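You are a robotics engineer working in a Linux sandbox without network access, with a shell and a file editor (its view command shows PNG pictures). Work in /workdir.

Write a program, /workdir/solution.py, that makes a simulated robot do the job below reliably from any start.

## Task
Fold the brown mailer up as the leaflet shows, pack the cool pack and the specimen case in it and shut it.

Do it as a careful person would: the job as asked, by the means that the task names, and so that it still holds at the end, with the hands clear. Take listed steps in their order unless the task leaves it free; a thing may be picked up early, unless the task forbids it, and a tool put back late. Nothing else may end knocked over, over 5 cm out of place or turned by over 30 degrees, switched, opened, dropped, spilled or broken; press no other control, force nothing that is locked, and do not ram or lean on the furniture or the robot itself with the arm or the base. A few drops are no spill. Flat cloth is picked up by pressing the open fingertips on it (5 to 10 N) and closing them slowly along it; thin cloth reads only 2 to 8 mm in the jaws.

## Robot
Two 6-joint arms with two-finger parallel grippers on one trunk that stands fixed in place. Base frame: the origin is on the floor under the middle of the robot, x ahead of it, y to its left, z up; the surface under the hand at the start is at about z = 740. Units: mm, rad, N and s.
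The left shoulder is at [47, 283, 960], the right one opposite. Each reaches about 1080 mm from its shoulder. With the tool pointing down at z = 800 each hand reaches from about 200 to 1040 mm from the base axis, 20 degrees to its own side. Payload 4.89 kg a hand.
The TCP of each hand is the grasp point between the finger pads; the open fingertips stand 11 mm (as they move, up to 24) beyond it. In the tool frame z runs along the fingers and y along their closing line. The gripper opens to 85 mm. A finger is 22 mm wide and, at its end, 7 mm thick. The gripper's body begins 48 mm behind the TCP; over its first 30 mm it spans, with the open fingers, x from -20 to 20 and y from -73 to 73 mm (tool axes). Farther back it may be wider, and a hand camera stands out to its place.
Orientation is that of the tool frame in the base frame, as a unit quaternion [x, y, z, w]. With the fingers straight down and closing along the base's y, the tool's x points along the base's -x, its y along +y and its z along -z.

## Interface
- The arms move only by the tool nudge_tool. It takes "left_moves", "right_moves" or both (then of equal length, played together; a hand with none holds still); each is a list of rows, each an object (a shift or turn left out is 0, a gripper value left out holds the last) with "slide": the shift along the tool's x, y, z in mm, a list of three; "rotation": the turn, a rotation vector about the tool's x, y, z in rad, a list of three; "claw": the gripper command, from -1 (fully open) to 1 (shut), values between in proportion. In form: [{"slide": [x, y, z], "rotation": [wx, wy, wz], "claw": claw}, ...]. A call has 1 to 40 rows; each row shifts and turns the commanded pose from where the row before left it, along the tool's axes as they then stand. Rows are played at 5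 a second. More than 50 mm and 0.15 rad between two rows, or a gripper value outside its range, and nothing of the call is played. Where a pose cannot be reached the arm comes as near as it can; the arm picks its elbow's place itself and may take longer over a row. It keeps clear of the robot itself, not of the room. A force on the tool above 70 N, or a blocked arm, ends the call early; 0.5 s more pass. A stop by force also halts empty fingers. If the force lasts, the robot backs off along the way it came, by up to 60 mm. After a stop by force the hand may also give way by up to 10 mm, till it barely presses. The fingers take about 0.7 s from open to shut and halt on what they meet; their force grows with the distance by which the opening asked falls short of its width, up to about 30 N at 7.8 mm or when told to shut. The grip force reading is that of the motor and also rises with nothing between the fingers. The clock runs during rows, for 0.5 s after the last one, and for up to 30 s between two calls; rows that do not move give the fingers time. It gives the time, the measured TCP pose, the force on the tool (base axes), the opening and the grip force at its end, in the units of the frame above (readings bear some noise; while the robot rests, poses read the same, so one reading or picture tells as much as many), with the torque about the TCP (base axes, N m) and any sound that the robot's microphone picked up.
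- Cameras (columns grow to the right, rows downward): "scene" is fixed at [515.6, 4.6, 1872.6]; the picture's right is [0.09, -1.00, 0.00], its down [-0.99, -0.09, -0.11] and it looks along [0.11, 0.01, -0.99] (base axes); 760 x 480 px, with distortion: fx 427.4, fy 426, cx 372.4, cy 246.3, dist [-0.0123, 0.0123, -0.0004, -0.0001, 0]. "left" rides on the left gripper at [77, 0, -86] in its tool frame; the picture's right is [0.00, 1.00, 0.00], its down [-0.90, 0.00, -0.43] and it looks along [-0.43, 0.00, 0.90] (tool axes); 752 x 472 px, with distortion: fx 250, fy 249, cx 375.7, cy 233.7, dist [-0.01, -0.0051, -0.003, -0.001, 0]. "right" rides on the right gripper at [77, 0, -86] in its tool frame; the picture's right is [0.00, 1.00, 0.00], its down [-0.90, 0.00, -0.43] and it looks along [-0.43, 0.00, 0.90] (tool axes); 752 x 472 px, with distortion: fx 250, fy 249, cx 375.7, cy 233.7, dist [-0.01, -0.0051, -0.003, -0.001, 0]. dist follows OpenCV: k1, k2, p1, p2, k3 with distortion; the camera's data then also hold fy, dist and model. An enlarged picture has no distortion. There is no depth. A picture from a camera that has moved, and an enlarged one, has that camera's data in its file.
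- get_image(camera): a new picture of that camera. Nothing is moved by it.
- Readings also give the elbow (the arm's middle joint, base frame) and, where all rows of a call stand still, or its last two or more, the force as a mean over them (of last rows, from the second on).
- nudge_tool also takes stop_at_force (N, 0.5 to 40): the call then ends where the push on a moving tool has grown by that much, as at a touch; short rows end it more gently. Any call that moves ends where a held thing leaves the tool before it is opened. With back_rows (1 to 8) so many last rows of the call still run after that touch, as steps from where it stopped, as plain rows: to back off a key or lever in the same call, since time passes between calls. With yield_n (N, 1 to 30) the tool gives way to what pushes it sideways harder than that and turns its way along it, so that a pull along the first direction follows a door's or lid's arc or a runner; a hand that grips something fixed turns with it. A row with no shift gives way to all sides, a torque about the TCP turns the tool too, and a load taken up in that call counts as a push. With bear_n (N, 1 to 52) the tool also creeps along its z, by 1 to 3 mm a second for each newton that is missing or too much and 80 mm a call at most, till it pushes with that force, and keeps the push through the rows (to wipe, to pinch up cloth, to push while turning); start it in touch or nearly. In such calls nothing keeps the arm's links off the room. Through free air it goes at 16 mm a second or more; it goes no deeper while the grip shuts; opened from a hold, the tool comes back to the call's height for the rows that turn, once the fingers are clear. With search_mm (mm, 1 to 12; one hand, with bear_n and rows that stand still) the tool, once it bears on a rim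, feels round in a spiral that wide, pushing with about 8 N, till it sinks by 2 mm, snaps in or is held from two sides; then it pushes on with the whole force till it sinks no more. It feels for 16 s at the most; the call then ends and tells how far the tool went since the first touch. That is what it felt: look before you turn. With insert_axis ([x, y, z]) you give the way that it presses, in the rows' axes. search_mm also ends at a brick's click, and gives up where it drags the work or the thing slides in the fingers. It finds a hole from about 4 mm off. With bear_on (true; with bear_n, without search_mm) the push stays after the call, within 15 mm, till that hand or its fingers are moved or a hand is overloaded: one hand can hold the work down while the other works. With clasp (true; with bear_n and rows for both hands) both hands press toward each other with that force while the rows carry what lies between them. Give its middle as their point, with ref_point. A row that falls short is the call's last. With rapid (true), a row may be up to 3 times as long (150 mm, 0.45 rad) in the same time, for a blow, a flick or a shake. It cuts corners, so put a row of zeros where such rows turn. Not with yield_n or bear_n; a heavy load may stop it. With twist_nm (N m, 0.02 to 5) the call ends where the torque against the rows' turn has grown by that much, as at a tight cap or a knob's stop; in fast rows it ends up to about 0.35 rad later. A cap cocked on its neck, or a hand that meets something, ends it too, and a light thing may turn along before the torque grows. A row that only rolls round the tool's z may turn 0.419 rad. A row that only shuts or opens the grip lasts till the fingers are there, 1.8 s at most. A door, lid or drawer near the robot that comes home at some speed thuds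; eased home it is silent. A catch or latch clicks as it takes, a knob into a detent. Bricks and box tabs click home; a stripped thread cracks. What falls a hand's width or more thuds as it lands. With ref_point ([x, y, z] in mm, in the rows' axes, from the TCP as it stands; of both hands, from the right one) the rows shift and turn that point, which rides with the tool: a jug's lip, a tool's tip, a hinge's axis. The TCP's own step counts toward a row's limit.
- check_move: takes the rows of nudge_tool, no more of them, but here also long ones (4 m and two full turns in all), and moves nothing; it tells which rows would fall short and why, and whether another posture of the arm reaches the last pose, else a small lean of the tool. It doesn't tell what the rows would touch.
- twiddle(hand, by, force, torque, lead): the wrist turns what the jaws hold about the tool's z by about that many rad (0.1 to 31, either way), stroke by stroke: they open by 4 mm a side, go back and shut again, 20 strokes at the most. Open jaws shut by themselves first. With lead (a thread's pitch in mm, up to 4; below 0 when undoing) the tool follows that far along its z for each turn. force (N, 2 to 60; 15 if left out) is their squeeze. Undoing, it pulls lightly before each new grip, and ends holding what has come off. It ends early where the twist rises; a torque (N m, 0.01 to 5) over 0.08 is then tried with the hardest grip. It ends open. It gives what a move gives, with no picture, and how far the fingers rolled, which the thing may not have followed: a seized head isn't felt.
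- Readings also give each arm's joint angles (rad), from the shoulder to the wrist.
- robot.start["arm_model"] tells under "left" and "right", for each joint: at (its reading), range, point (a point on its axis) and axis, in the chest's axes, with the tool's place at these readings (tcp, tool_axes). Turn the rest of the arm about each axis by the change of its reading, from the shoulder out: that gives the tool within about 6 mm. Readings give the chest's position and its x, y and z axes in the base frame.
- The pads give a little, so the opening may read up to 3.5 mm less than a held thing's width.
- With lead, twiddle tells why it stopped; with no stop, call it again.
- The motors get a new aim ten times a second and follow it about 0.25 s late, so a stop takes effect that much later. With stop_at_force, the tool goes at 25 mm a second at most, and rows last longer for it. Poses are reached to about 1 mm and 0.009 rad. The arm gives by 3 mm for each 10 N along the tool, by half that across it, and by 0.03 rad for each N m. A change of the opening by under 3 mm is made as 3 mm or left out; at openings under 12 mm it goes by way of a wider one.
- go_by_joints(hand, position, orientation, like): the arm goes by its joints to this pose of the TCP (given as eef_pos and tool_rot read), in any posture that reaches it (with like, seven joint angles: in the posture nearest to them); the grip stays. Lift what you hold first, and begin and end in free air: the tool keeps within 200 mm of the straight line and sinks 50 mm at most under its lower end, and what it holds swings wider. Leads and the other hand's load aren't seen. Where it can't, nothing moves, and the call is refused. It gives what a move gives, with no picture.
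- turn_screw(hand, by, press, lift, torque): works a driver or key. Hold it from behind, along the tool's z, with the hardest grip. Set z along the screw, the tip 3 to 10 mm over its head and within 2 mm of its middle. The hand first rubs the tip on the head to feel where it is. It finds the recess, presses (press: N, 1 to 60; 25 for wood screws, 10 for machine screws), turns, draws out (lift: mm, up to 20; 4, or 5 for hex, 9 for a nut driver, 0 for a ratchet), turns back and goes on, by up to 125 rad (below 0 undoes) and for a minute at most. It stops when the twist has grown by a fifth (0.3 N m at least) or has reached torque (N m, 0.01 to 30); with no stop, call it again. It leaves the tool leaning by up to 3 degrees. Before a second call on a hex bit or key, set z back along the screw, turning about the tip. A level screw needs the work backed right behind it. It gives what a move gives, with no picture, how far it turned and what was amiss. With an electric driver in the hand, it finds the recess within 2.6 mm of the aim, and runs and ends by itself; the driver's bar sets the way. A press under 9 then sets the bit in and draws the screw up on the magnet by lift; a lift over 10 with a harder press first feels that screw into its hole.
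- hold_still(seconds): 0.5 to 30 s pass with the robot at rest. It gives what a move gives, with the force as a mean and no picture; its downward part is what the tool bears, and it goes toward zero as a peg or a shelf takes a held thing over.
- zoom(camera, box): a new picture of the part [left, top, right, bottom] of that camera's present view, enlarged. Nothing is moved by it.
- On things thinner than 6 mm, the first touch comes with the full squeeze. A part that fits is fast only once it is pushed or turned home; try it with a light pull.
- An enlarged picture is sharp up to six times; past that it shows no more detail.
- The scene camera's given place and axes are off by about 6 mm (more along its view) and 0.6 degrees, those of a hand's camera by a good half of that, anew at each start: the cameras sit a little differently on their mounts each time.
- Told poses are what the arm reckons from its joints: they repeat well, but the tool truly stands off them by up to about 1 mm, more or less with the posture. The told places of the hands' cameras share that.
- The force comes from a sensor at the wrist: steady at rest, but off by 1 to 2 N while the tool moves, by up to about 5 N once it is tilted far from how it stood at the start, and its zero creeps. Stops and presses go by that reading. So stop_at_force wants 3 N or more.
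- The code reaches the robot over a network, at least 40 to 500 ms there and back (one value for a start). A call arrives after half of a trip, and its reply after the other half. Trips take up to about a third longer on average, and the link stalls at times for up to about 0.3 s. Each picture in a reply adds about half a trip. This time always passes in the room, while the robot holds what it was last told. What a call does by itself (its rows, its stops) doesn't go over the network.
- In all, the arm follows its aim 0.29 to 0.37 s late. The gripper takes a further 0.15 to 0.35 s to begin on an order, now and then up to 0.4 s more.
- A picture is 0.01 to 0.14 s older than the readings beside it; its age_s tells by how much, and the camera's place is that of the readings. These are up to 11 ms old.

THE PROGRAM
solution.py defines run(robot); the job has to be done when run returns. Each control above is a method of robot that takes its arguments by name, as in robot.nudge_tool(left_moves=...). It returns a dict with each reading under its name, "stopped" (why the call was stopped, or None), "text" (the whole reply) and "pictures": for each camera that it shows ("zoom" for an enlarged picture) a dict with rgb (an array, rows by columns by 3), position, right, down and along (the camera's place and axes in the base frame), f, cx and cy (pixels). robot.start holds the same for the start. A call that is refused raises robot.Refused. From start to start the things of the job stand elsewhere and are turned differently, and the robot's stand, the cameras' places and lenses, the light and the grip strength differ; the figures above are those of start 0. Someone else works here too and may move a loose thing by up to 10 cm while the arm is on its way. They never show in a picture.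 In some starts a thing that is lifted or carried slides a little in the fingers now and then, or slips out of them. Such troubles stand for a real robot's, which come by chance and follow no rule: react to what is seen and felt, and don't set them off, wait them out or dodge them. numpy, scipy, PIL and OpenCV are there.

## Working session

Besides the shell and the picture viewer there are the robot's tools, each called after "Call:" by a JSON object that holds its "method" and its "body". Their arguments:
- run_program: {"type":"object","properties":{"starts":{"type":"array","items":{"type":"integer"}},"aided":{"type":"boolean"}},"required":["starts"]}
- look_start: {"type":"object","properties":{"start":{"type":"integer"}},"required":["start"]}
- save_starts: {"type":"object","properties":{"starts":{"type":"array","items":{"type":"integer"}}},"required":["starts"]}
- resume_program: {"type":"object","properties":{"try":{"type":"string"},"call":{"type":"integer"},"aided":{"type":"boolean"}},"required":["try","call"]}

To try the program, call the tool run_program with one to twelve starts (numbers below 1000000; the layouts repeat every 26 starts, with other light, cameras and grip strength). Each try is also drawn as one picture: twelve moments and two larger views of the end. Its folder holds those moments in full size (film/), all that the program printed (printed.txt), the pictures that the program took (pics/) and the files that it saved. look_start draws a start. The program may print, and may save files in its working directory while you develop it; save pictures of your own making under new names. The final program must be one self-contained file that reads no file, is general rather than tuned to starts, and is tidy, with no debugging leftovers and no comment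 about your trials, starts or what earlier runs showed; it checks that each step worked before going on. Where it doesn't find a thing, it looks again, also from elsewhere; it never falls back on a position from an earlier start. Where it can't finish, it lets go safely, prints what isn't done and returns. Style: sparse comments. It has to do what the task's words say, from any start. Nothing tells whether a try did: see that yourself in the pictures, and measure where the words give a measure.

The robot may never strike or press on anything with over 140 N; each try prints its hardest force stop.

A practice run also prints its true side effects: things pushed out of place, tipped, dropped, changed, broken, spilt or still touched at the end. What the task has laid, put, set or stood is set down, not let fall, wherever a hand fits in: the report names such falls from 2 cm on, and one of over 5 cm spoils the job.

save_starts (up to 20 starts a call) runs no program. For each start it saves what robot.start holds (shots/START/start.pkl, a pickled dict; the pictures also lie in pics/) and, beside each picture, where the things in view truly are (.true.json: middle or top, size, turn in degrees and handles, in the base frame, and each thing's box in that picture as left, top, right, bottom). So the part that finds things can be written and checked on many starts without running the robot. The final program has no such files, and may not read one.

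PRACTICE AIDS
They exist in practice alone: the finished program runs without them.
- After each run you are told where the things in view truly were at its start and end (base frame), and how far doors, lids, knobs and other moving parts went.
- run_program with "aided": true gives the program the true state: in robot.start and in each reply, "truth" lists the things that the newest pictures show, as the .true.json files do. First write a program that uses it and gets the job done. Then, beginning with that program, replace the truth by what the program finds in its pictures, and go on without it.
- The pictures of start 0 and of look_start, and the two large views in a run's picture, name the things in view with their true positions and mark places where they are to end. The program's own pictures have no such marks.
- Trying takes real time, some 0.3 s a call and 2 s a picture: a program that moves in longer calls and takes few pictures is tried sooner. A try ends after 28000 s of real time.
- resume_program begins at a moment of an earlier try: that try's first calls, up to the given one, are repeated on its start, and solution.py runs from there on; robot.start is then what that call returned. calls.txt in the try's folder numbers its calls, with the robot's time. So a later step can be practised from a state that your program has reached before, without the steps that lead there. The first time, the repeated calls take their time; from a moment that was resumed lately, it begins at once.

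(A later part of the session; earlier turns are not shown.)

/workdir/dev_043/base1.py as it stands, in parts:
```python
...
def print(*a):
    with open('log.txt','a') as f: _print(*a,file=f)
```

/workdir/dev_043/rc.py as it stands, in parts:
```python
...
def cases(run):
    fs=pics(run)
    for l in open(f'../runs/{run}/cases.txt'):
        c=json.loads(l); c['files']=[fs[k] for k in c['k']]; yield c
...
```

```bash
cd /workdir/dev; cat stages.py
```

```text
STIFFNESS = 2.7


def hold_down(rig, hand, p, force=40, lean=(0, 0)):
    """Leaves a hand pressing on the card at p. That drags the mailer a little, so it is looked at again."""
    p = shifted(p, z=np.abs(p.rot[2, :2]) @ [11, 6.5])
    for _ in range(3):
        rig.travel({hand: [shifted(p, z=100), shifted(p, z=3)], -hand: [look_pose(-hand)]})
        rig.hold(hand, force, lean)
        log('drift', rig.tip(hand) - p.tip)
        if rig.track(rig.views(("scene", NAME[-hand]))) and rig.follow() < 25:
            return
        rise(rig, hand)
        rig.inspect()
    raise Failed("the mailer does not stay under the hand")


def rise(rig, *hands):
    rig.travel({hand: [shifted(rig.now(hand), z=110)] for hand in hands})


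def feel(rig, hand, direction, force, zero, limit):
    """Advances in small steps until the hand pushes with this force; gives the push reached."""
    while True:
        push = (zero - rig.force(hand)) @ direction
        step = min(6, limit, (force - push) / STIFFNESS)
        if push > 0.75 * force or step < 0.2:
            return push
        limit -= step
        rig.work(hand, [shifted(rig.now(hand), *(direction * step))], step=2)


def lift_edge(rig, hand, at, length):
    """Raises a flat panel by pushing on its free edge. at(d, z) is the finger's pose d outside the hinge."""
    inward, zero = unit(at(0, 0).tip - at(1, 0).tip), rig.force(hand)
    for room in (5, 10, 3):
        start = at(length + 11 + room, -0.8)
        rig.work(hand, [shifted(start, z=7), start], step=4)
        if feel(rig, hand, vec(0, 0, -1), 4, zero, 2.5) < 2:
            rig.work(hand, [start])
        rig.work(hand, [shifted(rig.now(hand), *((room + 5) * inward))], step=2.5)
        push = feel(rig, hand, inward, 24, zero, 12)
        edge = shifted(rig.now(hand), *(-inward * push / STIFFNESS))
        show(rig, 'preload')
        arc = [shifted(edge, *((length - (length - 8) * cos(a)) * inward + vec(0, 0, (length - 3) * sin(a))))
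               for a in steps(4, 48, 4)]
        rig.work(hand, arc[:5], step=6)
        raised = (zero - rig.force(hand)) @ inward > 4
        show(rig, 'lifted')
        rig.work(hand, arc[5:] + [at(length + 23, length * 0.75), at(length + 23, 8)], step=12)
        if raised:
            return


def fold_panel(rig, hand, part, at, length, peak, dwell=0):
    """Pushes a panel up to the peak angle and lets it spring back slowly."""
    def on(a):
        if a < 90:
            return at(length * cos(a) + 1.5 * sin(a) + 11, max(6, length * sin(a) - 10.5))
        return at((length - 12) * cos(a) + 1.5 * sin(a) + 11, 1.5 + (length - 12) * sin(a) - 1.5 * cos(a))

    rig.travel({hand: [at(length + 20, 110), at(length + 20, 10)]})
    if rig.mailer[part] < 15:
        lift_edge(rig, hand, at, length)
    rig.work(hand, [on(a) for a in steps(20, peak, 8)], step=10)
    if dwell:
        rig.rest(dwell)
    rig.work(hand, [on(a) for a in steps(peak - 10, 0.5 * peak - 12, 10)], step=12)
    rise(rig, *NAME)


def bend_wing(rig):
    """Bends the right wing up, as a handle for the lid."""
    hold_down(rig, LEFT, pose(LEFT, 10, 195, 3, out=35, back=-10), lean=(0.35, 0))
    fold_panel(rig, RIGHT, "right wing", lambda d, z: pose(RIGHT, 87 + d, 198, z, yaw=90), 52, 70)


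def bend_inner_wall(rig, hand):
    hold_down(rig, -hand, pose(-hand, -108, 0, 3, out=42, yaw=90), lean=(0.35 * hand, 0))
    fold_panel(rig, hand, f"{NAME[hand]} inner wall", lambda d, z: pose(hand, 162.5 + d, 0, z, yaw=90), 62, 92)


def fold_front_wall(rig):
    hold_down(rig, LEFT, pose(LEFT, 20, 15, 3, out=35), lean=(0, -0.35))
    fold_panel(rig, RIGHT, "front wall", lambda d, z: pose(RIGHT, 30, -61.5 - d, z), 60.5, 136, 7)


def behind_lid(angle, radius, x):
    """The right finger's pose when it bears on the outside of the lid."""
    base = pose(RIGHT, 0, 0, 0, yaw=90, out=50)
    outside = vec(0, sin(angle), -cos(angle))
    clear = 1.5 + 11 * abs(outside @ base.rot[:, 0]) + 6.5 * abs(outside @ base.rot[:, 1])
    return shifted(base, *(vec(x, 61.5 + radius * cos(angle), 1.5 + radius * sin(angle)) + clear * outside))


def by_outer_finger(hand, x, y, z, out, gap):
    """Jaws closing across the box, the outer finger's inner tip at a point."""
    return pose(hand, x - gap / 2 * cos(out), y, z + gap / 2 * sin(out), out=out, gap=gap)


def turned(p, axis, point, angle):
    rot = turn(axis, angle)
    return Pose(point + rot @ (p.tip - point), rot @ p.rot, p.gap)


def pull_lid_up(rig):
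    """Raises the back wall and the lid a little by the bent wing."""
    def at(p, angle):
        return turned(p, "x", vec(0, 61.5, 1.5), angle)

    start = max(0, rig.mailer["back wall"] - 2)
    fork = shifted(by_outer_finger(RIGHT, 100, 196, 11, 48, 3), gap=0)
    way = [at(by_outer_finger(RIGHT, x, 196, z, 48, 60), start) for x, z in ((185, 110), (165, 8), (102, 8))]
    rig.travel({RIGHT: way[:2]})
    rig.work(RIGHT, way[2:], step=12)
    rig.work(RIGHT, [at(shifted(fork, gap=20), start)] + [at(fork, start)] * 4, step=4)
    show(rig, 'under')
    rig.work(RIGHT, [at(fork, a) for a in steps(start + 3, 58, 4)], step=10)
    rig.work(RIGHT, [at(fork, a) for a in steps(52, 22, 6)], step=18)
    rig.work(RIGHT, [at(shifted(fork, gap=24), 22)] * 3)
    rig.travel({RIGHT: [at(shifted(fork, 60 * sin(48), 0, 60 * cos(48), gap=24), 22)]})


def lift_lid(rig):
    hold_down(rig, LEFT, pose(LEFT, 0, -15, 3, out=40, back=-20), 35)
    if rig.mailer["back wall"] < 20:
        pull_lid_up(rig)
    rig.travel({RIGHT: [behind_lid(20, 135, 190), behind_lid(9, 135, 175)]})
    rig.work(RIGHT, [behind_lid(9, 135, 80)], step=15)
    rig.work(RIGHT, [behind_lid(a, np.interp(a, [40, 110], [135, 115]), 80) for a in steps(12, 112, 6)], step=15)
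    rig.work(RIGHT, [behind_lid(a, 115, 80) for a in steps(105, 38, 8)], step=18)
    rig.travel({RIGHT: [behind_lid(38, 115, 210)], LEFT: [shifted(rig.now(LEFT), z=80)]})


def crease_back_wall(rig):
    """Bends the back wall far past upright, so that it springs back to nearly upright."""
    def at(a):
        return behind_lid(a, np.interp(a, [100, 136], [115, 75]), 75)

    start = rig.mailer["back wall"] - 22
    hold_down(rig, LEFT, pose(LEFT, 140, -15, 3, out=42), 35)
    rig.travel({RIGHT: [shifted(at(start), x=140, z=30), shifted(at(start), x=120), at(start)]})
    rig.work(RIGHT, [at(a) for a in steps(start, 138, 6)], step=14)
    rig.rest(7)
    show(rig, '138')
    rig.work(RIGHT, [at(a) for a in steps(130, 60, 6)], step=14)
    rig.travel({RIGHT: [shifted(rig.now(RIGHT), x=90, y=10), shifted(rig.now(RIGHT), x=130, y=-60, z=40)],
                LEFT: [shifted(rig.now(LEFT), x=-30, z=90)]})


def fold_ear(rig, hand, end):
    """Sweeps an ear round; end is -1 for the front wall's and 1 for the back wall's."""
    def at(a, off=0, lift=0):
        lean = np.interp(a, [0, 60], [43, 35]) * (end > 0)
        base = pose(hand, 0, 0, 0, out=lean * cos(0.6 * max(a, 0)), back=-lean * sin(0.6 * max(a, 0)))
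        along, outside = vec(hand * cos(a), -end * sin(a), 0), vec(hand * sin(a), end * cos(a), 0)
        clear = 1.5 + 11 * abs(outside[1]) + 6.5 * abs(outside[0]) + off
        return shifted(base, *(vec(hand * 95, end * 68, 26 + lift) + 40 * along + clear * outside))

    if end > 0:
        rig.travel({hand: [shifted(at(0, 18, 75), hand * 70), shifted(at(0, 18), hand * 60), at(0, 18)]})
    else:
        rig.travel({hand: [at(0, 18, 75), at(0, 18)]})
    rig.work(hand, [at(a) for a in steps(0, 152, 10)], step=12)
    rig.rest(4)
    show(rig, 'ear')
    rig.work(hand, [at(a) for a in steps(142, 75, 12)], step=12)
    rig.travel({hand: [at(75, 6), at(75, 10, 75)]})


def fold_ears(rig, hand):
    hold_down(rig, -hand, pose(-hand, 133, -10, 3, yaw=90, out=15), 30)
    for end, wall in ((1, "back"), (-1, "front")):
        if rig.mailer[f"{NAME[hand]} {wall} ear"] < 70:
            fold_ear(rig, hand, end)
    rise(rig, -hand)


def raise_side(rig, hand):
    """Takes the inner wall by its faces and stands the outer wall up with it."""
    y = -10

    def grip(a, gap=0, off=0):
        slope = a + np.interp(a, [0, 85], [42, 22])
        return pose(hand, 98 + 68 * cos(a) + (16 + off) * cos(slope), y, 1.5 + 68 * sin(a) + (16 + off) * sin(slope),
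                    out=90 - slope, gap=gap)

    hold_down(rig, -hand, pose(-hand, 6, 8, 3, out=22), 35)
    rig.travel({hand: [by_outer_finger(hand, 260, y, 110, 48, 60), by_outer_finger(hand, 245, y, 8, 48, 60)]})
    rig.work(hand, [by_outer_finger(hand, 181, y, 8, 48, 60)], step=12)
    rig.work(hand, [grip(0, 20)] + [grip(0)] * 4, step=4)
    show(rig, 'pinched')
    rig.work(hand, [grip(a) for a in steps(4, 85, 5)], step=10)
    rig.work(hand, [grip(a) for a in steps(80, 45, 6)], step=12)
    rig.work(hand, [grip(45, 30)] * 3)
    rig.travel({hand: [grip(45, 30, 65)], -hand: [shifted(rig.now(-hand), z=130)]})


def square_walls(rig, hand):
    """Draws one side's two ears down and together, which pulls the front and back walls upright."""
    def at(gap, z):
        return pose(hand, 97, 0, z, yaw=-90, gap=gap)

    rig.travel({hand: [pose(hand, 60, -20, 150, yaw=-45, gap=30), at(68, 130), at(68, 68)]})
    rig.work(hand, [at(66, 62), at(54, 57.5), at(42, 54), at(30, 51)])
    show(rig, 'ears')


def astride(hand, out, gap, z, x=100):
    """Jaws over a side wall, leant so far forward that the palm's edge can reach the wall's top."""
    return turned(by_outer_finger(hand, x, 18, z, out, gap), "x", vec(0, 18, z), 40)


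def seat_tabs(rig, hand, zero):
    """Presses a rolled wall's top with the palm; tells whether its tabs clicked.

    A squeeze slides the tabs over their slots, but they only sink once the jaws are loosened again."""
    before = rig.clicks
    for attempt in range(4):
        rig.work(hand, [astride(hand, 0, 12, 16 + attempt)], step=3)
        for gap, force in ((12, 18), (0, 42), (12, 46 + 5 * attempt)):
            rig.work(hand, [shifted(rig.now(hand), gap=gap)] * 2)
            if rig.clicks == before:
                feel(rig, hand, vec(0, 0, -1), force, zero, 18)
            peek(rig, hand, f'palm {gap} {force}')
        rig.rest()
        if rig.clicks > before:
            return True
    return False


def roll_side(rig, hand):
    """Rolls the inner wall over the ears and seats its tabs in the floor."""
    first = rig.mailer[f"{NAME[-hand]} outer wall"] < 80
    hold_down(rig, -hand, pose(-hand, 6, 0, 3, out=25) if first else pose(-hand, 40, -18, 3, yaw=90, out=10), 30)
    over = [astride(hand, 50, 62, 51, 235), astride(hand, 50, 62, 51), astride(hand, 25, 56, 50), astride(hand, 12, 48, 46)]
    down = [astride(hand, 0, 34, 33), astride(hand, 0, 22, 27), astride(hand, 0, 12, 22)]
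    rig.travel({hand: [shifted(over[0], 10 * hand, z=50), over[0]]})
    rig.work(hand, over[1:2], step=10)
    rig.work(hand, over[2:], step=4, swing=5)
    if first:
        rig.travel({-hand: [shifted(rig.now(-hand), hand * -10, z=110)]})
        square_walls(rig, -hand)
    zero = rig.force(hand)
    rig.work(hand, down, step=3, swing=5)
    show(rig, 'down')
    if seat_tabs(rig, hand, zero):
        for part in (f"{NAME[hand]} wall top", f"{NAME[hand]} inner wall", "front wall", "back wall"):
            rig.mailer[part] = 89
        loose = astride(hand, 0, 30, 20, 110)
        rig.work(hand, [loose])
        away = shifted(loose, y=-65 * sin(40), z=65 * cos(40))
    else:
        # A wall that has not caught springs open and would hook the jaws.
        rig.work(hand, (over + down)[::-1], step=6, swing=5)
        away = shifted(over[0], z=50)
    rig.travel({hand: [away, pose(hand, 200, -40, 160, gap=30)], -hand: [shifted(rig.now(-hand), z=110)]})


def is_packed(rig, item):
    corners = rig.to_frame(item.corners(item.state))
    return np.abs(corners[:, 0]).max() < 90 and np.abs(corners[:, 1]).max() < 62


def pack(rig, side):
    """Lays an item on the box's floor, as far to its side as the hand fits in."""
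    item = rig.items[side]
    rig.find(item, rig.inspect())
    for _ in range(4):
        hand = pick(rig, item)
        over = pose(RIGHT, side * 22, 3, 80)
        if not is_packed(rig, item) and carry(rig, hand, item, [pose(hand, 180, -28, 16)]):
            carry(rig, hand, item, [pose(hand, 170, -28, 80), shifted(over, y=-31), over])
        elif holds(rig, hand, item):
            carry(rig, hand, item, [over])
        if holds(rig, hand, item):
            item.state[:] = *rig.to_base(shifted(over, z=-4).tip), rig.yaw + 90
            meant = item.state.copy()
            rig.spot(item, rig.views([NAME[hand]]), meant[2])
            slid = np.clip((item.state[:3] - meant[:3]) @ rig.axes, -20, 20)
            log('slid', slid, item.state[3] - meant[3])
            carry(rig, hand, item, [shifted(over, y=-slid[1]), shifted(over, y=-slid[1], z=-58)])
        set_down(rig, hand, item, 24)
        rig.travel({hand: [shifted(rig.now(hand), z=110)]})
        if not rig.spot(item, rig.views(("scene", NAME[hand])), TABLE_Z + 3):
            rig.find(item, rig.inspect())
        log('packed', rig.to_frame(item.state[:3]), item.state[3] - rig.yaw)
        if is_packed(rig, item):
            return hand
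    raise Failed(f"the {item.name} does not lie in the box")


def pack_cool_pack(rig):
    hand, item = pack(rig, LEFT), rig.items[LEFT]
    x, y, _ = rig.to_frame(item.state[:3])
    beside = item.size[1] / 2 + 6.5
    rig.travel({hand: [pose(RIGHT, x + beside + 7, y, 50)]})
    rig.travel({hand: [pose(RIGHT, x + beside + 7, y, 7)]})
    rig.work(hand, [pose(RIGHT, -45 + beside, y, 7), pose(RIGHT, -39 + beside, y, 9)], step=5)
    rise(rig, hand)


LID_HINGE = vec(0, 62, 63)


def brace(rig, hand):
    """Holds the box down by the outer edge of a side wall, clear of the lid and its wings."""
    hold_down(rig, hand, pose(hand, 104, -15, 58.6, yaw=90, out=20), 35)


def wing_fork(hand, angle, gap, s=16):
    return turned(pose(hand, 87 + s, 63, 118, yaw=90, out=55, gap=gap), "z", vec(hand * 87, 63, 0), -hand * angle)


def wing_wrap(hand, x, gap, behind=7):
    return pose(hand, x, 63 + behind - gap / 2, 125, yaw=90, out=55, gap=gap)


def fold_wing(rig, hand):
    """Turns a wing forward between the open jaws, then squeezes it against the lid."""
    brace(rig, -hand)
    start = rig.mailer[f"{NAME[hand]} wing"]
    rig.travel({hand: [shifted(wing_fork(hand, start, 44, 75), z=40), wing_fork(hand, start, 44, 75)]})
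    rig.work(hand, [wing_fork(hand, start, 44), wing_fork(hand, start, 12)], step=15)
    rig.work(hand, [wing_fork(hand, a, 12) for a in steps(start, 105, 7)])
    rig.work(hand, [wing_fork(hand, a, 12) for a in steps(98, 48, 7)] + [wing_fork(hand, 48, 30)])
    rig.travel({hand: [wing_fork(hand, 48, 30, 75), wing_wrap(hand, 160, 30)]})
    rig.work(hand, [wing_wrap(hand, 58, 30)])
    rig.work(hand, [wing_wrap(hand, 56, 15, 1.5)], step=3)
    rig.rest(5)
    show(rig, 'squeezed')
    rig.work(hand, [wing_wrap(hand, 58, 30), wing_wrap(hand, 105, 30)])
    rig.travel({hand: [wing_wrap(hand, 160, 30), pose(hand, 200, -15, 160, yaw=90, out=20)]})
    rise(rig, -hand)


def flap_fork(angle, gap, s=14):
    return turned(pose(LEFT, -20, 64, 182 + s, yaw=90, gap=gap), "x", vec(0, 64, 182), angle)


def bend_flap(rig):
    brace(rig, RIGHT)
    rig.travel({LEFT: [pose(LEFT, 130, -15, 280, yaw=90), flap_fork(0, 50, 80)]})
    rig.work(LEFT, [flap_fork(0, 50), flap_fork(0, 6)], step=15)
    rig.work(LEFT, [flap_fork(a, 6) for a in steps(0, 88, 6)])
    rig.rest(4)
    show(rig, '88')
    rig.work(LEFT, [flap_fork(a, 6) for a in steps(82, 48, 7)] + [flap_fork(48, 30)])
    rig.travel({LEFT: [flap_fork(48, 30, 80), pose(LEFT, 100, -20, 260, yaw=60)], RIGHT: [shifted(rig.now(RIGHT), z=110)]})


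def on_lid(lid, along, flap=0, beyond=0):
    """A point on the outside of the lid or, beyond its end, of the tuck flap."""
    a = lid + flap
    return (LID_HINGE + along * vec(0, -sin(lid), cos(lid)) + beyond * vec(0, -sin(a), cos(a))
            + 1.5 * vec(0, cos(a), sin(a)))


def between_tips(front, rear):
    d, middle = rear - front, (front + rear) / 2
    return pose(LEFT, -20, *middle[1:], yaw=90, back=-np.degrees(np.arctan2(d[2], d[1])), gap=np.linalg.norm(d))


def tuck_pose(lid):
    """One fingertip keeps the flap bent well under while the other bears on the lid."""
    return between_tips(on_lid(lid, 119, 124, 40), on_lid(lid, np.interp(lid, [0, 60], [98, 62])))


def shut_lid(rig):
    brace(rig, RIGHT)
    rig.travel({LEFT: [pose(LEFT, 100, -20, 260, yaw=60), shifted(tuck_pose(0), z=85)]})
    rig.work(LEFT, [shifted(tuck_pose(0), z=40)] + [tuck_pose(lid) for lid in steps(0, 66, 4)])
    peek(rig, LEFT, 'tucked')
    rig.work(LEFT, [between_tips(vec(0, y, z), on_lid(lid, 62))
                    for lid, y, z in ((71, -48, 73), (76, -58, 73), (82, -68, 73), (90, -74, 70))], step=5)
    peek(rig, LEFT, 'down')
    rig.travel({LEFT: [shifted(rig.now(LEFT), z=55), pose(LEFT, -20, -38, 125, yaw=90)]})
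    peek(rig, LEFT, 'up')
    rig.work(LEFT, [pose(LEFT, -20, -38, 115, yaw=90)] * 3 + [pose(LEFT, -20, -38, 76, yaw=90)], step=10)
    rig.touch(LEFT, (0, 0, -16), 8)
    show(rig, 'closed')
    rise(rig, *NAME)
```

```bash
cd /workdir/dev; cat main.py head.py dbg.py; cat lg.sh
```

```text
def until(rig, action, goals, tries=3):
    """Repeats an action until the hinges are seen to stand far enough; goals gives (usual, least) angles."""
    for _ in range(tries):
        action()
        for part, (usual, _) in goals.items():
            rig.mailer[part] = usual
        views = rig.inspect([part for part, (_, least) in goals.items() if least])
        short = [part for part, (_, least) in goals.items() if least and rig.mailer[part] < least]
        if not short:
            return views
    raise Failed(f"the {short[0]} stands at only {rig.mailer[short[0]]:.0f} degrees")


def steps_of(rig):
    """The job as a list of (what it does, action, goals)."""
    job = [("lay the blank out", lambda: lay_out(rig), None),
           ("bend a wing", lambda: bend_wing(rig), {"right wing": (32, 22)}),
           ("lift the lid", lambda: lift_lid(rig), {"back wall": (48, 36)}),
           ("fold the back wall", lambda: crease_back_wall(rig), {"back wall": (77, 69)})]

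    def both(what, action, goals):
        for hand, side in NAME.items():
            job.append((what.format(side), lambda hand=hand: action(rig, hand),
                        {part.format(side): angles for part, angles in goals.items()}))

    both("crease the {} inner wall", bend_inner_wall, {"{} inner wall": (40, 28)})
    job.append(("fold the front wall", lambda: fold_front_wall(rig), {"front wall": (79, 69)}))
    both("fold the {} ears in", fold_ears,
         {"back wall": (71, 0), "front wall": (73, 0), "{} back ear": (84, 72), "{} front ear": (87, 72)})
    both("raise the {} wall", raise_side, {"{} inner wall": (33, 0), "{} outer wall": (40, 24)})
    both("roll the {} wall in", roll_side, {"{} outer wall": (90, 80)})
    job += [("pack the cool pack", lambda: pack_cool_pack(rig), None),
            ("pack the specimen case", lambda: pack(rig, RIGHT), {})]
    both("fold the {} wing", fold_wing, {"{} wing": (95, 85)})
    job += [("bend the tuck flap", lambda: bend_flap(rig), {"flap": (44, 25)}),
            ("shut the lid", lambda: shut_lid(rig), {"lid": (91, 84), "flap": (105, 75)})]
    return job
def run(robot):
    debug(Worker)
    rig=Worker(Counter(robot))
    if RESUME: restore(rig,RESUME)
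    try:
        for i,(what,action,goals) in list(enumerate(steps_of(rig)))[RESUME['i'] if RESUME else 0:STOP]:
            log('==',i,what,'call',rig.robot.n,'t',rig.robot.t,'real',round(time.time()-T0))
            if i: dump(rig,i)
            if goals is None: action()
            else: until(rig,action,goals)
        dump(rig,i+1)
    except Failed as e:
        log('FAILED',e); show(rig); print('FAILED',e)
    log('real',round(time.time()-T0),'t',rig.robot.t)
np.set_printoptions(precision=1, suppress=True, linewidth=200)
import time
T0=time.time()
def log(*a):
    with open('log.txt','a') as f: print(*a,file=f)
class Counter:
    def __init__(s,r): s._r=r; s.n=0; s.start=r.start; s.Refused=r.Refused; s.T={}; s.t=0; s.k=0
    def __getattr__(s,k):
        f=getattr(s._r,k)
        def g(**kw):
            s.n+=1; s.k+=k=='get_image'; r=f(**kw); s.t=r.get('time_s',s.t)
            for t in r.get('truth') or []: s.T[t['name'].replace('brown mailer ','').replace('lid wing','wing').replace('tuck ','')]=t
            ex=[l[:150] for l in r['text'].split('\n') if not l.startswith(('left_','right_','chest','time_s','left joints','right joints'))]
            ex=[l for l in ex if l and 'as much as was asked' not in l and k not in('get_image','zoom')]
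            if ex: log('   #',s.n,k,ex)
            return r
        return g
def short(k): return ''.join(w[0] for w in k.split()) if ' ' in k else k
def show(rig,tag=''):
    log(f'[{rig.robot.n}]',tag,'t',rig.last['time_s'],' | '.join(f"{NAME[h][0]} {rig.tip(h)} F{rig.force(h)} g{rig.read(h,'finger_gap')}" for h in (LEFT,RIGHT)))
def true_pose(T):
    m=T.get('brown mailer')
    a,b=T.get('left outer wall'),T.get('right outer wall')
    if a and b:
        d=np.array(b['pivot'])-np.array(a['pivot']); yaw=np.degrees(np.arctan2(d[1],d[0]))
        c=(np.array(b['pivot'])+np.array(a['pivot']))[:2]/2
        if m: c=(2*c+m['centre'][:2])/3; yaw+=wrap(m['yaw']-yaw)/2
        return np.r_[c,yaw]
    return np.r_[m['centre'][:2],m['yaw']] if m else None
def debug(Worker):
    track,views,spot=Worker.track,Worker.views,Worker.spot
    def v(s,cameras=CAMERAS):
        s.robot.T={}; k=s.robot.k; vs=views(s,cameras); arms=np.round(s.arm_points(LEFT)+s.arm_points(RIGHT)).tolist()
        for i,v in enumerate(vs): v.k=k+i; v.arms=arms
        return vs
    def rec(s,kind,th,vs,**kw):
        import json
        with open('cases.txt','a') as f: print(json.dumps(dict(kind=kind,n=s.robot.n,name=th.name,state=th.state.tolist(),mounts=s.mounts.tolist(),doubt=s.mount_doubt,k=[v.k for v in vs],arms=[v.arms for v in vs],T=s.robot.T,**kw)),file=f)
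    def t(s,vs,swung=()):
        rec(s,'track',s.mailer,vs,swung=list(swung))
        ok=track(s,vs,swung); T=s.robot.T; p=true_pose(T); m=s.mailer
        e='' if p is None else np.r_[m.state[:2]-p[:2],wrap(m.state[3]-p[2])]
        log(f'[{s.robot.n}] t{s.robot.t:.0f} seen' if ok else 'LOST',m.state[[0,1,3]],'err',e,' '.join(f"{short(k)}={m[k]:.0f}"+(f"/{T[k]['now']:.0f}" if k in T else '') for k in m.slot if abs(m[k])>4 or (k in T and abs(T[k]['now'])>4)))
        return ok
    def sp(s,item,vs,z=TABLE_Z):
        rec(s,'spot',item,vs,z=z)
        ok=spot(s,item,vs,z); T=s.robot.T.get(item.name)
        log(f'[{s.robot.n}]',item.name,ok,item.state,'err',np.r_[item.state[:3]-T['centre']+(0,0,9),(item.state[3]-T['yaw']+90)%180-90,T['tilt']] if T else '')
        return ok
    Worker.views,Worker.track,Worker.spot=v,t,sp
def dump(rig,i):
    r=lambda a:np.round(a,3).tolist()
    with open('states.txt','a') as f: print(i,dict(n=rig.robot.n,i=i,mailer=r(rig.mailer.state),items={h:r(t.state) for h,t in rig.items.items()},mounts=r(rig.mounts),doubt=rig.mount_doubt,edge=float(rig.edge or 0),foot=float(rig.foot or 0),gap={h:float(g) for h,g in rig.gap.items()}),file=f)
def restore(rig,S):
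    rig.robot.n=S['n']; rig.mailer.state=np.array(S['mailer']); rig.mounts=np.array(S['mounts']); rig.mount_doubt=S['doubt']; rig.edge=S['edge']; rig.foot=S['foot']; rig.gap=S['gap']
    for h,t in rig.items.items(): t.state=np.array(S['items'][h])
    rig.follow()
def peek(rig,hand,tag):
    R=rig.robot; R.T={}; R.get_image(camera=NAME[hand]); s=NAME[hand]
    log(f'[{R.n}]',tag,rig.tip(hand),'F',rig.force(hand),'g',rig.read(hand,'finger_gap'),rig.read(hand,'grasp_force'),' '.join(f"{short(k)}={t['now']:.0f}" for k,t in sorted(R.T.items()) if 'now' in t and (k.startswith(s) and 'wall' in k or k in('front wall','back wall','lid','flap'))))
#!/bin/bash
# lg.sh RUN FROM [TO]
sed -n "/^== $2 /,/^== ${3:-99} /p" /workdir/runs/$1/log.txt | grep -v "^      spot\|^      fit\|^room" | sed 's/  */ /g; s/\[ /[/g; s/ \]/]/g' | cut -c1-${W:-230}
```

```bash
cd /workdir/runs; ls | tail -12; for s in 043_start2 043_start6 043_start7 043_start10 043_start17; do echo "--- $s"; W=200 ../dev/lg.sh $s 11 13 | grep "palm\|click\|==" ; done
```

```text
040_start4
040_start8
041_start17
041_start2
041_start5
041_start8
042_start5
043_start10
043_start17
043_start2
043_start6
043_start7
--- 043_start2
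== 11 roll the right wall in call 245 t 473.8 real 1117
[263] palm 12 18 [94.4 18.1 17.8] F [2. -0.5 16.9] g 13.3 3.3 riw=112 row=90 rwt=64
[267] palm 0 42 [95.9 18.2 17.] F [10. -1.4 39.5] g 9.5 22.5 riw=110 row=90 rwt=70
 # 268 nudge_tool ['heard: click, click']
[269] palm 12 46 [93.7 17.9 14.1] F [2. -0.1 34.] g 12.2 1.3 riw=91 row=90 rwt=90
== 12 roll the left wall in call 277 t 527.1 real 1257
[289] palm 12 18 [-93.3 18.4 18.7] F [-0.2 -1. 18.2] g 13.7 2.5 bw=88 fw=88 liw=122 low=90 lwt=52 lid=-1
[293] palm 0 42 [-95.4 18.2 17.5] F [-6.1 -1.8 42.2] g 9.5 22.7 bw=88 fw=88 liw=119 low=90 lwt=61 lid=-1
[295] palm 12 46 [-93.7 17.3 15.1] F [-2.7 1.4 37.7] g 12.5 0.4 bw=88 fw=88 liw=110 low=90 lwt=69 lid=-1
[301] palm 12 18 [-93.9 17.7 16.] F [-1.7 2.5 19.2] g 12.5 0.1 bw=88 fw=88 liw=108 low=90 lwt=69 lid=-1
 # 304 nudge_tool ['heard: click, click']
[305] palm 0 42 [-95.6 17.9 14.8] F [-7.9 -1.5 42.1] g 9.5 22.3 bw=88 fw=88 liw=100 low=90 lwt=81 lid=-1
[307] palm 12 51 [-94.2 17.2 12.9] F [-5.4 0.3 37.2] g 12.2 1.1 bw=89 fw=89 liw=89 low=90 lwt=92 lid=-1
== 13 pack the cool pack call 315 t 588.1 real 1440
--- 043_start6
== 11 roll the right wall in call 250 t 479.7 real 1171
[267] palm 12 18 [94.1 18.2 18.3] F [2.9 -0.4 13.9] g 12.4 2.0 riw=116 row=90 rwt=60
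[271] palm 0 42 [95.2 18.2 17.6] F [7.2 -1.6 38.3] g 9.6 16.8 riw=116 row=90 rwt=64
[273] palm 12 46 [94.1 17.6 16.1] F [3.8 0. 34.9] g 12.0 1.0 riw=109 row=90 rwt=69
[279] palm 12 18 [94.2 17.9 17.1] F [2.6 -0.7 16.7] g 11.6 0.5 riw=108 row=90 rwt=70
[283] palm 0 42 [94.7 18.2 15.9] F [6.3 2.1 36.] g 9.6 27.6 riw=104 row=90 rwt=76
 # 284 nudge_tool ['heard: click, click']
[285] palm 12 51 [93.6 17.9 14.] F [4.2 2.7 33.5] g 12.4 0.3 riw=92 row=90 rwt=89
== 12 roll the left wall in call 293 t 548.8 real 1358
[306] palm 12 18 [-94. 17.4 19.] F [-2. 3.5 17.7] g 12.4 3.0 bw=88 fw=88 liw=122 low=90 lwt=54
[310] palm 0 42 [-95.8 17.6 18.2] F [-6.2 -0.3 38.2] g 9.2 27.9 bw=88 fw=88 liw=119 low=90 lwt=61
 # 311 nudge_tool ['heard: click, click']
[312] palm 12 46 [-94.1 16.9 14.] F [-2.6 2.7 33.2] g 12.8 1.4 bw=89 fw=89 liw=89 low=90 lwt=92
== 13 pack the cool pack call 320 t 592.4 real 1488
--- 043_start7
== 11 roll the right wall in call 285 t 566.8 real 1455
[303] palm 12 18 [93.6 17.8 18.6] F [1. -1.7 13.3] g 12.0 2.7 riw=120 row=90 rwt=56
[307] palm 0 42 [94.3 18.2 18.2] F [2.5 -2.8 37.2] g 9.6 26.5 riw=119 row=90 rwt=61
 # 308 nudge_tool ['heard: click, click']
[309] palm 12 46 [92.8 17.8 13.9] F [-1. -0.5 30.] g 12.5 0.7 riw=88 row=90 rwt=92
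== 12 roll the left wall in call 317 t 626.1 real 1613
[332] palm 12 18 [-93.9 18. 16.8] F [-1.5 -2.6 20.8] g 12.5 3.0 bw=88 fw=88 liw=107 low=90 lwt=70 lid=-1
[336] palm 0 42 [-95.5 18.2 16.8] F [-4.6 -2.7 42.2] g 9.6 28.0 bw=88 fw=88 liw=110 low=90 lwt=70 lid=-1
 # 337 nudge_tool ['heard: click, click']
[338] palm 12 46 [-93.9 17.8 13.8] F [-0.7 -2.2 37.4] g 12.5 0.5 bw=89 fw=89 liw=86 low=90 lwt=94 lid=-1
== 13 pack the cool pack call 346 t 677.1 real 1759
--- 043_start10
== 11 roll the right wall in call 254 t 460.2 real 1098
[273] palm 12 18 [92.7 18.3 17.] F [-1.3 0.6 16.6] g 12.5 0.9 riw=107 row=90 rwt=70
 # 276 nudge_tool ['heard: click, click']
[277] palm 0 42 [94.1 18.2 15.7] F [3. 0.5 37.5] g 9.7 21.4 riw=100 row=90 rwt=80
[279] palm 12 46 [93.2 17.7 14.2] F [0.5 1.8 34.] g 11.6 0.1 riw=88 row=90 rwt=93
== 12 roll the left wall in call 288 t 515.8 real 1250
[301] palm 12 18 [-93.5 16.4 17.9] F [0.5 1.8 18.3] g 12.7 2.3 bw=88 fw=88 liw=116 low=90 lwt=60 lid=-1
[305] palm 0 42 [-95.3 16.4 17.] F [-7.3 1.1 40.7] g 9.7 24.4 bw=88 fw=88 liw=113 low=90 lwt=67 lid=-1
 # 306 nudge_tool ['heard: click, click']
[307] palm 12 46 [-93.3 15.7 13.5] F [-0.6 2.9 35.1] g 12.7 1.3 bw=89 fw=89 liw=90 low=90 lwt=90 lid=-1
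== 13 pack the cool pack call 315 t 556.7 real 1365
--- 043_start17
== 11 roll the right wall in call 224 t 431.0 real 1024
[240] palm 12 18 [92.6 17.3 18.2] F [-1.5 -1.2 16.6] g 12.7 1.8 riw=120 row=90 rwt=56
[244] palm 0 42 [93.9 17.1 17.2] F [5.3 -5.3 41.] g 9.6 19.9 riw=115 row=90 rwt=65
[246] palm 12 46 [92.3 16.4 15.3] F [-0.7 -1. 38.3] g 13.6 2.8 riw=106 row=90 rwt=69
[252] palm 12 18 [92.7 17.4 16.6] F [1.7 -2.9 19.7] g 12.1 0.3 riw=108 row=90 rwt=70
[255] palm 0 42 [94. 17.4 16.3] F [5.9 -3.3 34.2] g 9.6 24.3 riw=110 row=90 rwt=71
 # 256 nudge_tool ['heard: click, click']
[257] palm 12 51 [92.5 17. 14.] F [-0.3 -0.5 27.9] g 12.4 0.1 riw=92 row=90 rwt=88
== 12 roll the left wall in call 264 t 494.1 real 1200
[276] palm 12 18 [-92.6 17.3 18.7] F [1. 1. 19.3] g 12.7 1.6 bw=88 fw=88 liw=122 low=90 lwt=54 lid=-1
[280] palm 0 42 [-94.6 17.2 17.9] F [-5.6 -2.1 43.1] g 9.3 24.9 bw=88 fw=88 liw=118 low=90 lwt=61 lid=-1
[282] palm 12 46 [-93. 16.5 15.7] F [-2.8 -0.2 39.3] g 12.7 1.2 bw=88 fw=88 liw=107 low=90 lwt=69 lid=-1
[288] palm 12 18 [-93.4 17.2 16.7] F [-2.3 1. 21.7] g 12.4 0.0 bw=88 fw=88 liw=108 low=90 lwt=69 lid=-1
 # 291 nudge_tool ['heard: click, click']
[292] palm 0 42 [-94.6 17.2 15.3] F [-5.2 -1.1 41.9] g 9.6 24.9 bw=88 fw=88 liw=100 low=90 lwt=81 lid=-1
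[294] palm 12 51 [-93.1 16.7 13.6] F [-1.4 1.2 38.8] g 12.4 0.0 bw=89 fw=89 liw=89 low=90 lwt=92 lid=-1
== 13 pack the cool pack call 302 t 551.5 real 1371
```

View /workdir/start0/pics/000_scene.png

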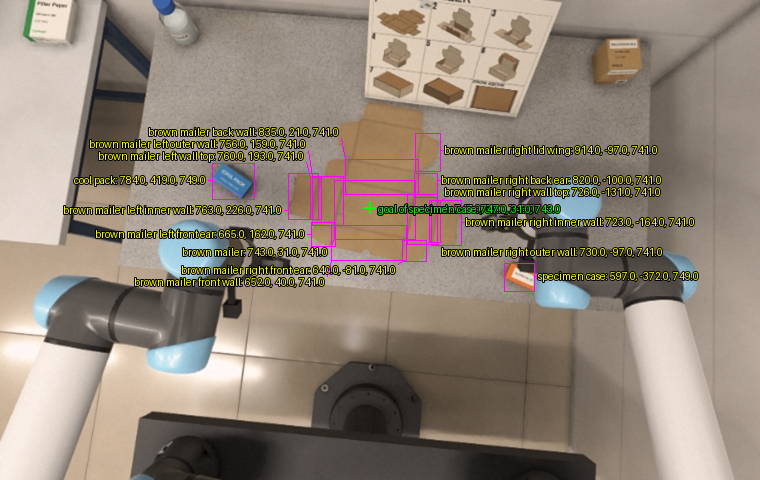

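```bash
cd /workdir/runs; grep -l "left the tool\|thud" 04*/log.txt; grep -n "thud\|left the tool" 04[0-3]*/log.txt | cut -c1-220 | head -30; echo; grep -n "packed \|slid " 04[13]*/log.txt | sed 's/  */ /g' | cut -c1-140
```

```text
041_start2/log.txt
041_start5/log.txt
041_start8/log.txt
042_start5/log.txt
043_start10/log.txt
043_start2/log.txt
043_start6/log.txt
043_start7/log.txt
041_start2/log.txt:211:   # 410 nudge_tool ['stopped in row 3 (left hand): the held thing left the tool; the commanded pose is now the measured one']
041_start5/log.txt:165:   # 291 nudge_tool ['stopped in row 5 (left hand): the held thing left the tool; the commanded pose is now the measured one']
041_start8/log.txt:235:   # 429 nudge_tool ['stopped in row 7 (left hand): the held thing left the tool; the commanded pose is now the measured one']
042_start5/log.txt:7:   # 257 nudge_tool ['stopped in row 4 (left hand): the held thing left the tool; the commanded pose is now the measured one']
042_start5/log.txt:9:   # 259 nudge_tool ['stopped in row 13 (right hand): the held thing left the tool; the commanded pose is now the measured one']
042_start5/log.txt:10:   # 260 nudge_tool ['stopped in row 1 (right hand): the held thing left the tool; the commanded pose is now the measured one']
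042_start5/log.txt:23:   # 281 nudge_tool ['stopped in row 4 (right hand): the held thing left the tool; the commanded pose is now the measured one']
042_start5/log.txt:36:   # 302 nudge_tool ['stopped in row 3 (left hand): the held thing left the tool; the commanded pose is now the measured one']
043_start10/log.txt:131:   # 265 nudge_tool ['stopped in row 4 (left hand): the held thing left the tool; the commanded pose is now the measured one']
043_start10/log.txt:134:   # 269 nudge_tool ['stopped in row 2 (right hand): the held thing left the tool; the commanded pose is now the measured one']
043_start2/log.txt:126:   # 257 nudge_tool ['stopped in row 13 (right hand): the held thing left the tool; the commanded pose is now the measured one']
043_start6/log.txt:142:   # 263 nudge_tool ['stopped in row 2 (right hand): the held thing left the tool; the commanded pose is now the measured one']
043_start6/log.txt:172:   # 332 nudge_tool ['stopped in row 11 (left hand): the held thing left the tool; the commanded pose is now the measured one']
043_start7/log.txt:174:   # 297 nudge_tool ['stopped in row 11 (right hand): the held thing left the tool; the commanded pose is now the measured one']
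043_start7/log.txt:176:   # 299 nudge_tool ['stopped in row 2 (right hand): the held thing left the tool; the commanded pose is now the measured one']
043_start7/log.txt:187:   # 326 nudge_tool ['stopped in row 13 (left hand): the held thing left the tool; the commanded pose is now the measured one']

041_start2/log.txt:162:slid [0.9 2.2 0. ] -0.23967750134297994
041_start2/log.txt:166:packed [-21.3 -1.2 3. ] 89.71471228624051
041_start2/log.txt:177:slid [-1. 0.5 0. ] 0.01604567662955869
041_start2/log.txt:181:packed [21.2 1.6 3. ] 89.89580075986359
041_start8/log.txt:181:slid [1. 0.2 0. ] 0.3187530193307224
041_start8/log.txt:185:packed [-21.7 0.1 3. ] 90.09844593771793
041_start8/log.txt:202:slid [-0.8 0.5 0. ] -0.32815593092475126
041_start8/log.txt:206:packed [22.1 2.5 3. ] 89.89262963239022
043_start10/log.txt:162:slid [-0.1 -0.2 0. ] 0.24268688361705415
043_start10/log.txt:166:packed [-22.3 8.7 3. ] 89.83193054672839
043_start10/log.txt:177:slid [-0. 0.9 0. ] 0.17109606702814695
043_start10/log.txt:181:packed [22.2 1.5 3. ] 90.251664755724
043_start17/log.txt:158:slid [0.3 0. 0. ] -0.5556745775106757
043_start17/log.txt:162:packed [-21.8 -0.9 3. ] 89.7058792475048
043_start17/log.txt:173:slid [-0.6 1.6 0. ] -0.32465301625128573
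043_start17/log.txt:177:packed [21.4 2.1 3. ] 89.56990857137008
043_start2/log.txt:158:slid [1.3 2.9 0. ] -0.41749458289752206
043_start2/log.txt:162:packed [-21. -1.2 3. ] 89.59654629653585
043_start2/log.txt:173:slid [-1.6 1. 0. ] -0.48857653544168755
043_start2/log.txt:177:packed [20.3 2.1 3. ] 89.61953618434914
043_start6/log.txt:177:packed [-192. -17.7 3. ] 97.73559744091797
043_start6/log.txt:183:slid [-0. 1.1 0. ] 0.4068678487828541
043_start6/log.txt:187:packed [-22.2 -1.2 3. ] 90.25001075382002
043_start6/log.txt:201:slid [-0.4 2.1 0. ] -0.4995858931806263
043_start6/log.txt:205:packed [21.8 0.6 3. ] 89.4715556386777
043_start7/log.txt:205:slid [-0.2 1.3 0. ] -0.9514802414421761
043_start7/log.txt:209:packed [-21.7 -0.5 3. ] 89.37953735769588
043_start7/log.txt:220:slid [-0.9 3. 0. ] -0.47186070131048297
043_start7/log.txt:224:packed [21.1 1.3 3. ] 89.41975725933898
```

```bash
cd /workdir/runs; cat > /tmp/jump.py <<'E'
import json,glob,numpy as np
for d in sorted(glob.glob('04[0-3]_*')):
    try: L=[json.loads(l) for l in open(d+'/cases.txt')]
    except Exception as e: continue
    last={}
    out=[]
    for c in L:
        for k in ('cool pack','specimen case'):
            t=c['T'].get(k)
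            if t:
                p=np.array(t['centre'])
                if k in last and np.linalg.norm(p-last[k][1])>6: out.append(f"{k[:4]} n{last[k][0]}->{c['n']} {np.round(last[k][1][:2])}->{np.round(p[:2])}")
                last[k]=(c['n'],p)
    print(d); [print('   ',o) for o in out]
E
python3 /tmp/jump.py
```

```text
041_start17
    spec n7->17 [ 691. -221.]->[ 700. -400.]
041_start2
    cool n7->17 [779. 266.]->[786. 400.]
    spec n21->31 [ 857. -325.]->[ 826. -401.]
    cool n300->307 [786. 400.]->[646.  18.]
    cool n307->313 [646.  18.]->[644.  18.]
    cool n313->321 [644.  18.]->[644.  46.]
    spec n325->332 [ 826. -401.]->[644. -26.]
    spec n332->338 [644. -26.]->[644. -26.]
041_start5
    cool n7->17 [739. 275.]->[747. 401.]
041_start8
    spec n7->17 [ 823. -297.]->[ 813. -400.]
    cool n307->314 [789. 413.]->[661.  21.]
    cool n314->320 [661.  21.]->[661.  21.]
    cool n320->328 [661.  21.]->[659.  49.]
    spec n332->341 [ 813. -400.]->[ 758. -435.]
    spec n344->351 [ 758. -435.]->[664. -23.]
    spec n351->357 [664. -23.]->[663. -23.]
042_start5
043_start10
    cool n7->17 [765. 372.]->[756. 400.]
    spec n20->28 [ 634. -235.]->[ 604. -322.]
    spec n31->41 [ 604. -322.]->[ 640. -399.]
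    cool n322->329 [756. 400.]->[643.  22.]
    cool n329->335 [643.  22.]->[644.  23.]
    cool n335->343 [644.  23.]->[641.  50.]
    spec n347->354 [ 640. -399.]->[646. -22.]
    spec n354->360 [646. -22.]->[646. -22.]
043_start17
    spec n7->17 [ 691. -221.]->[ 700. -399.]
    cool n309->315 [615. 495.]->[559. 467.]
    cool n318->325 [559. 467.]->[637.  28.]
    cool n325->331 [637.  28.]->[637.  28.]
    cool n331->339 [637.  28.]->[636.  56.]
    spec n342->349 [ 700. -399.]->[641. -16.]
    spec n349->355 [641. -16.]->[640. -16.]
043_start2
    cool n7->17 [779. 266.]->[785. 400.]
    spec n21->31 [ 857. -325.]->[ 825. -400.]
    cool n323->330 [785. 400.]->[647.  17.]
    cool n330->336 [647.  17.]->[644.  17.]
    cool n336->344 [644.  17.]->[644.  46.]
    spec n347->354 [ 825. -400.]->[644. -26.]
    spec n354->360 [644. -26.]->[643. -25.]
043_start6
    cool n11->21 [770. 295.]->[773. 400.]
    cool n327->336 [773. 400.]->[645. 194.]
    cool n339->346 [645. 194.]->[661.  24.]
    cool n346->352 [661.  24.]->[660.  24.]
    cool n352->360 [660.  24.]->[660.  51.]
    spec n367->374 [ 861. -498.]->[662. -20.]
    spec n374->380 [662. -20.]->[659. -20.]
043_start7
    cool n11->21 [745. 175.]->[738. 400.]
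    cool n353->361 [738. 400.]->[648.  19.]
    cool n361->367 [648.  19.]->[647.  19.]
    cool n367->375 [647.  19.]->[647.  47.]
    spec n379->386 [ 626. -496.]->[647. -24.]
    spec n386->392 [647. -24.]->[645. -24.]
```

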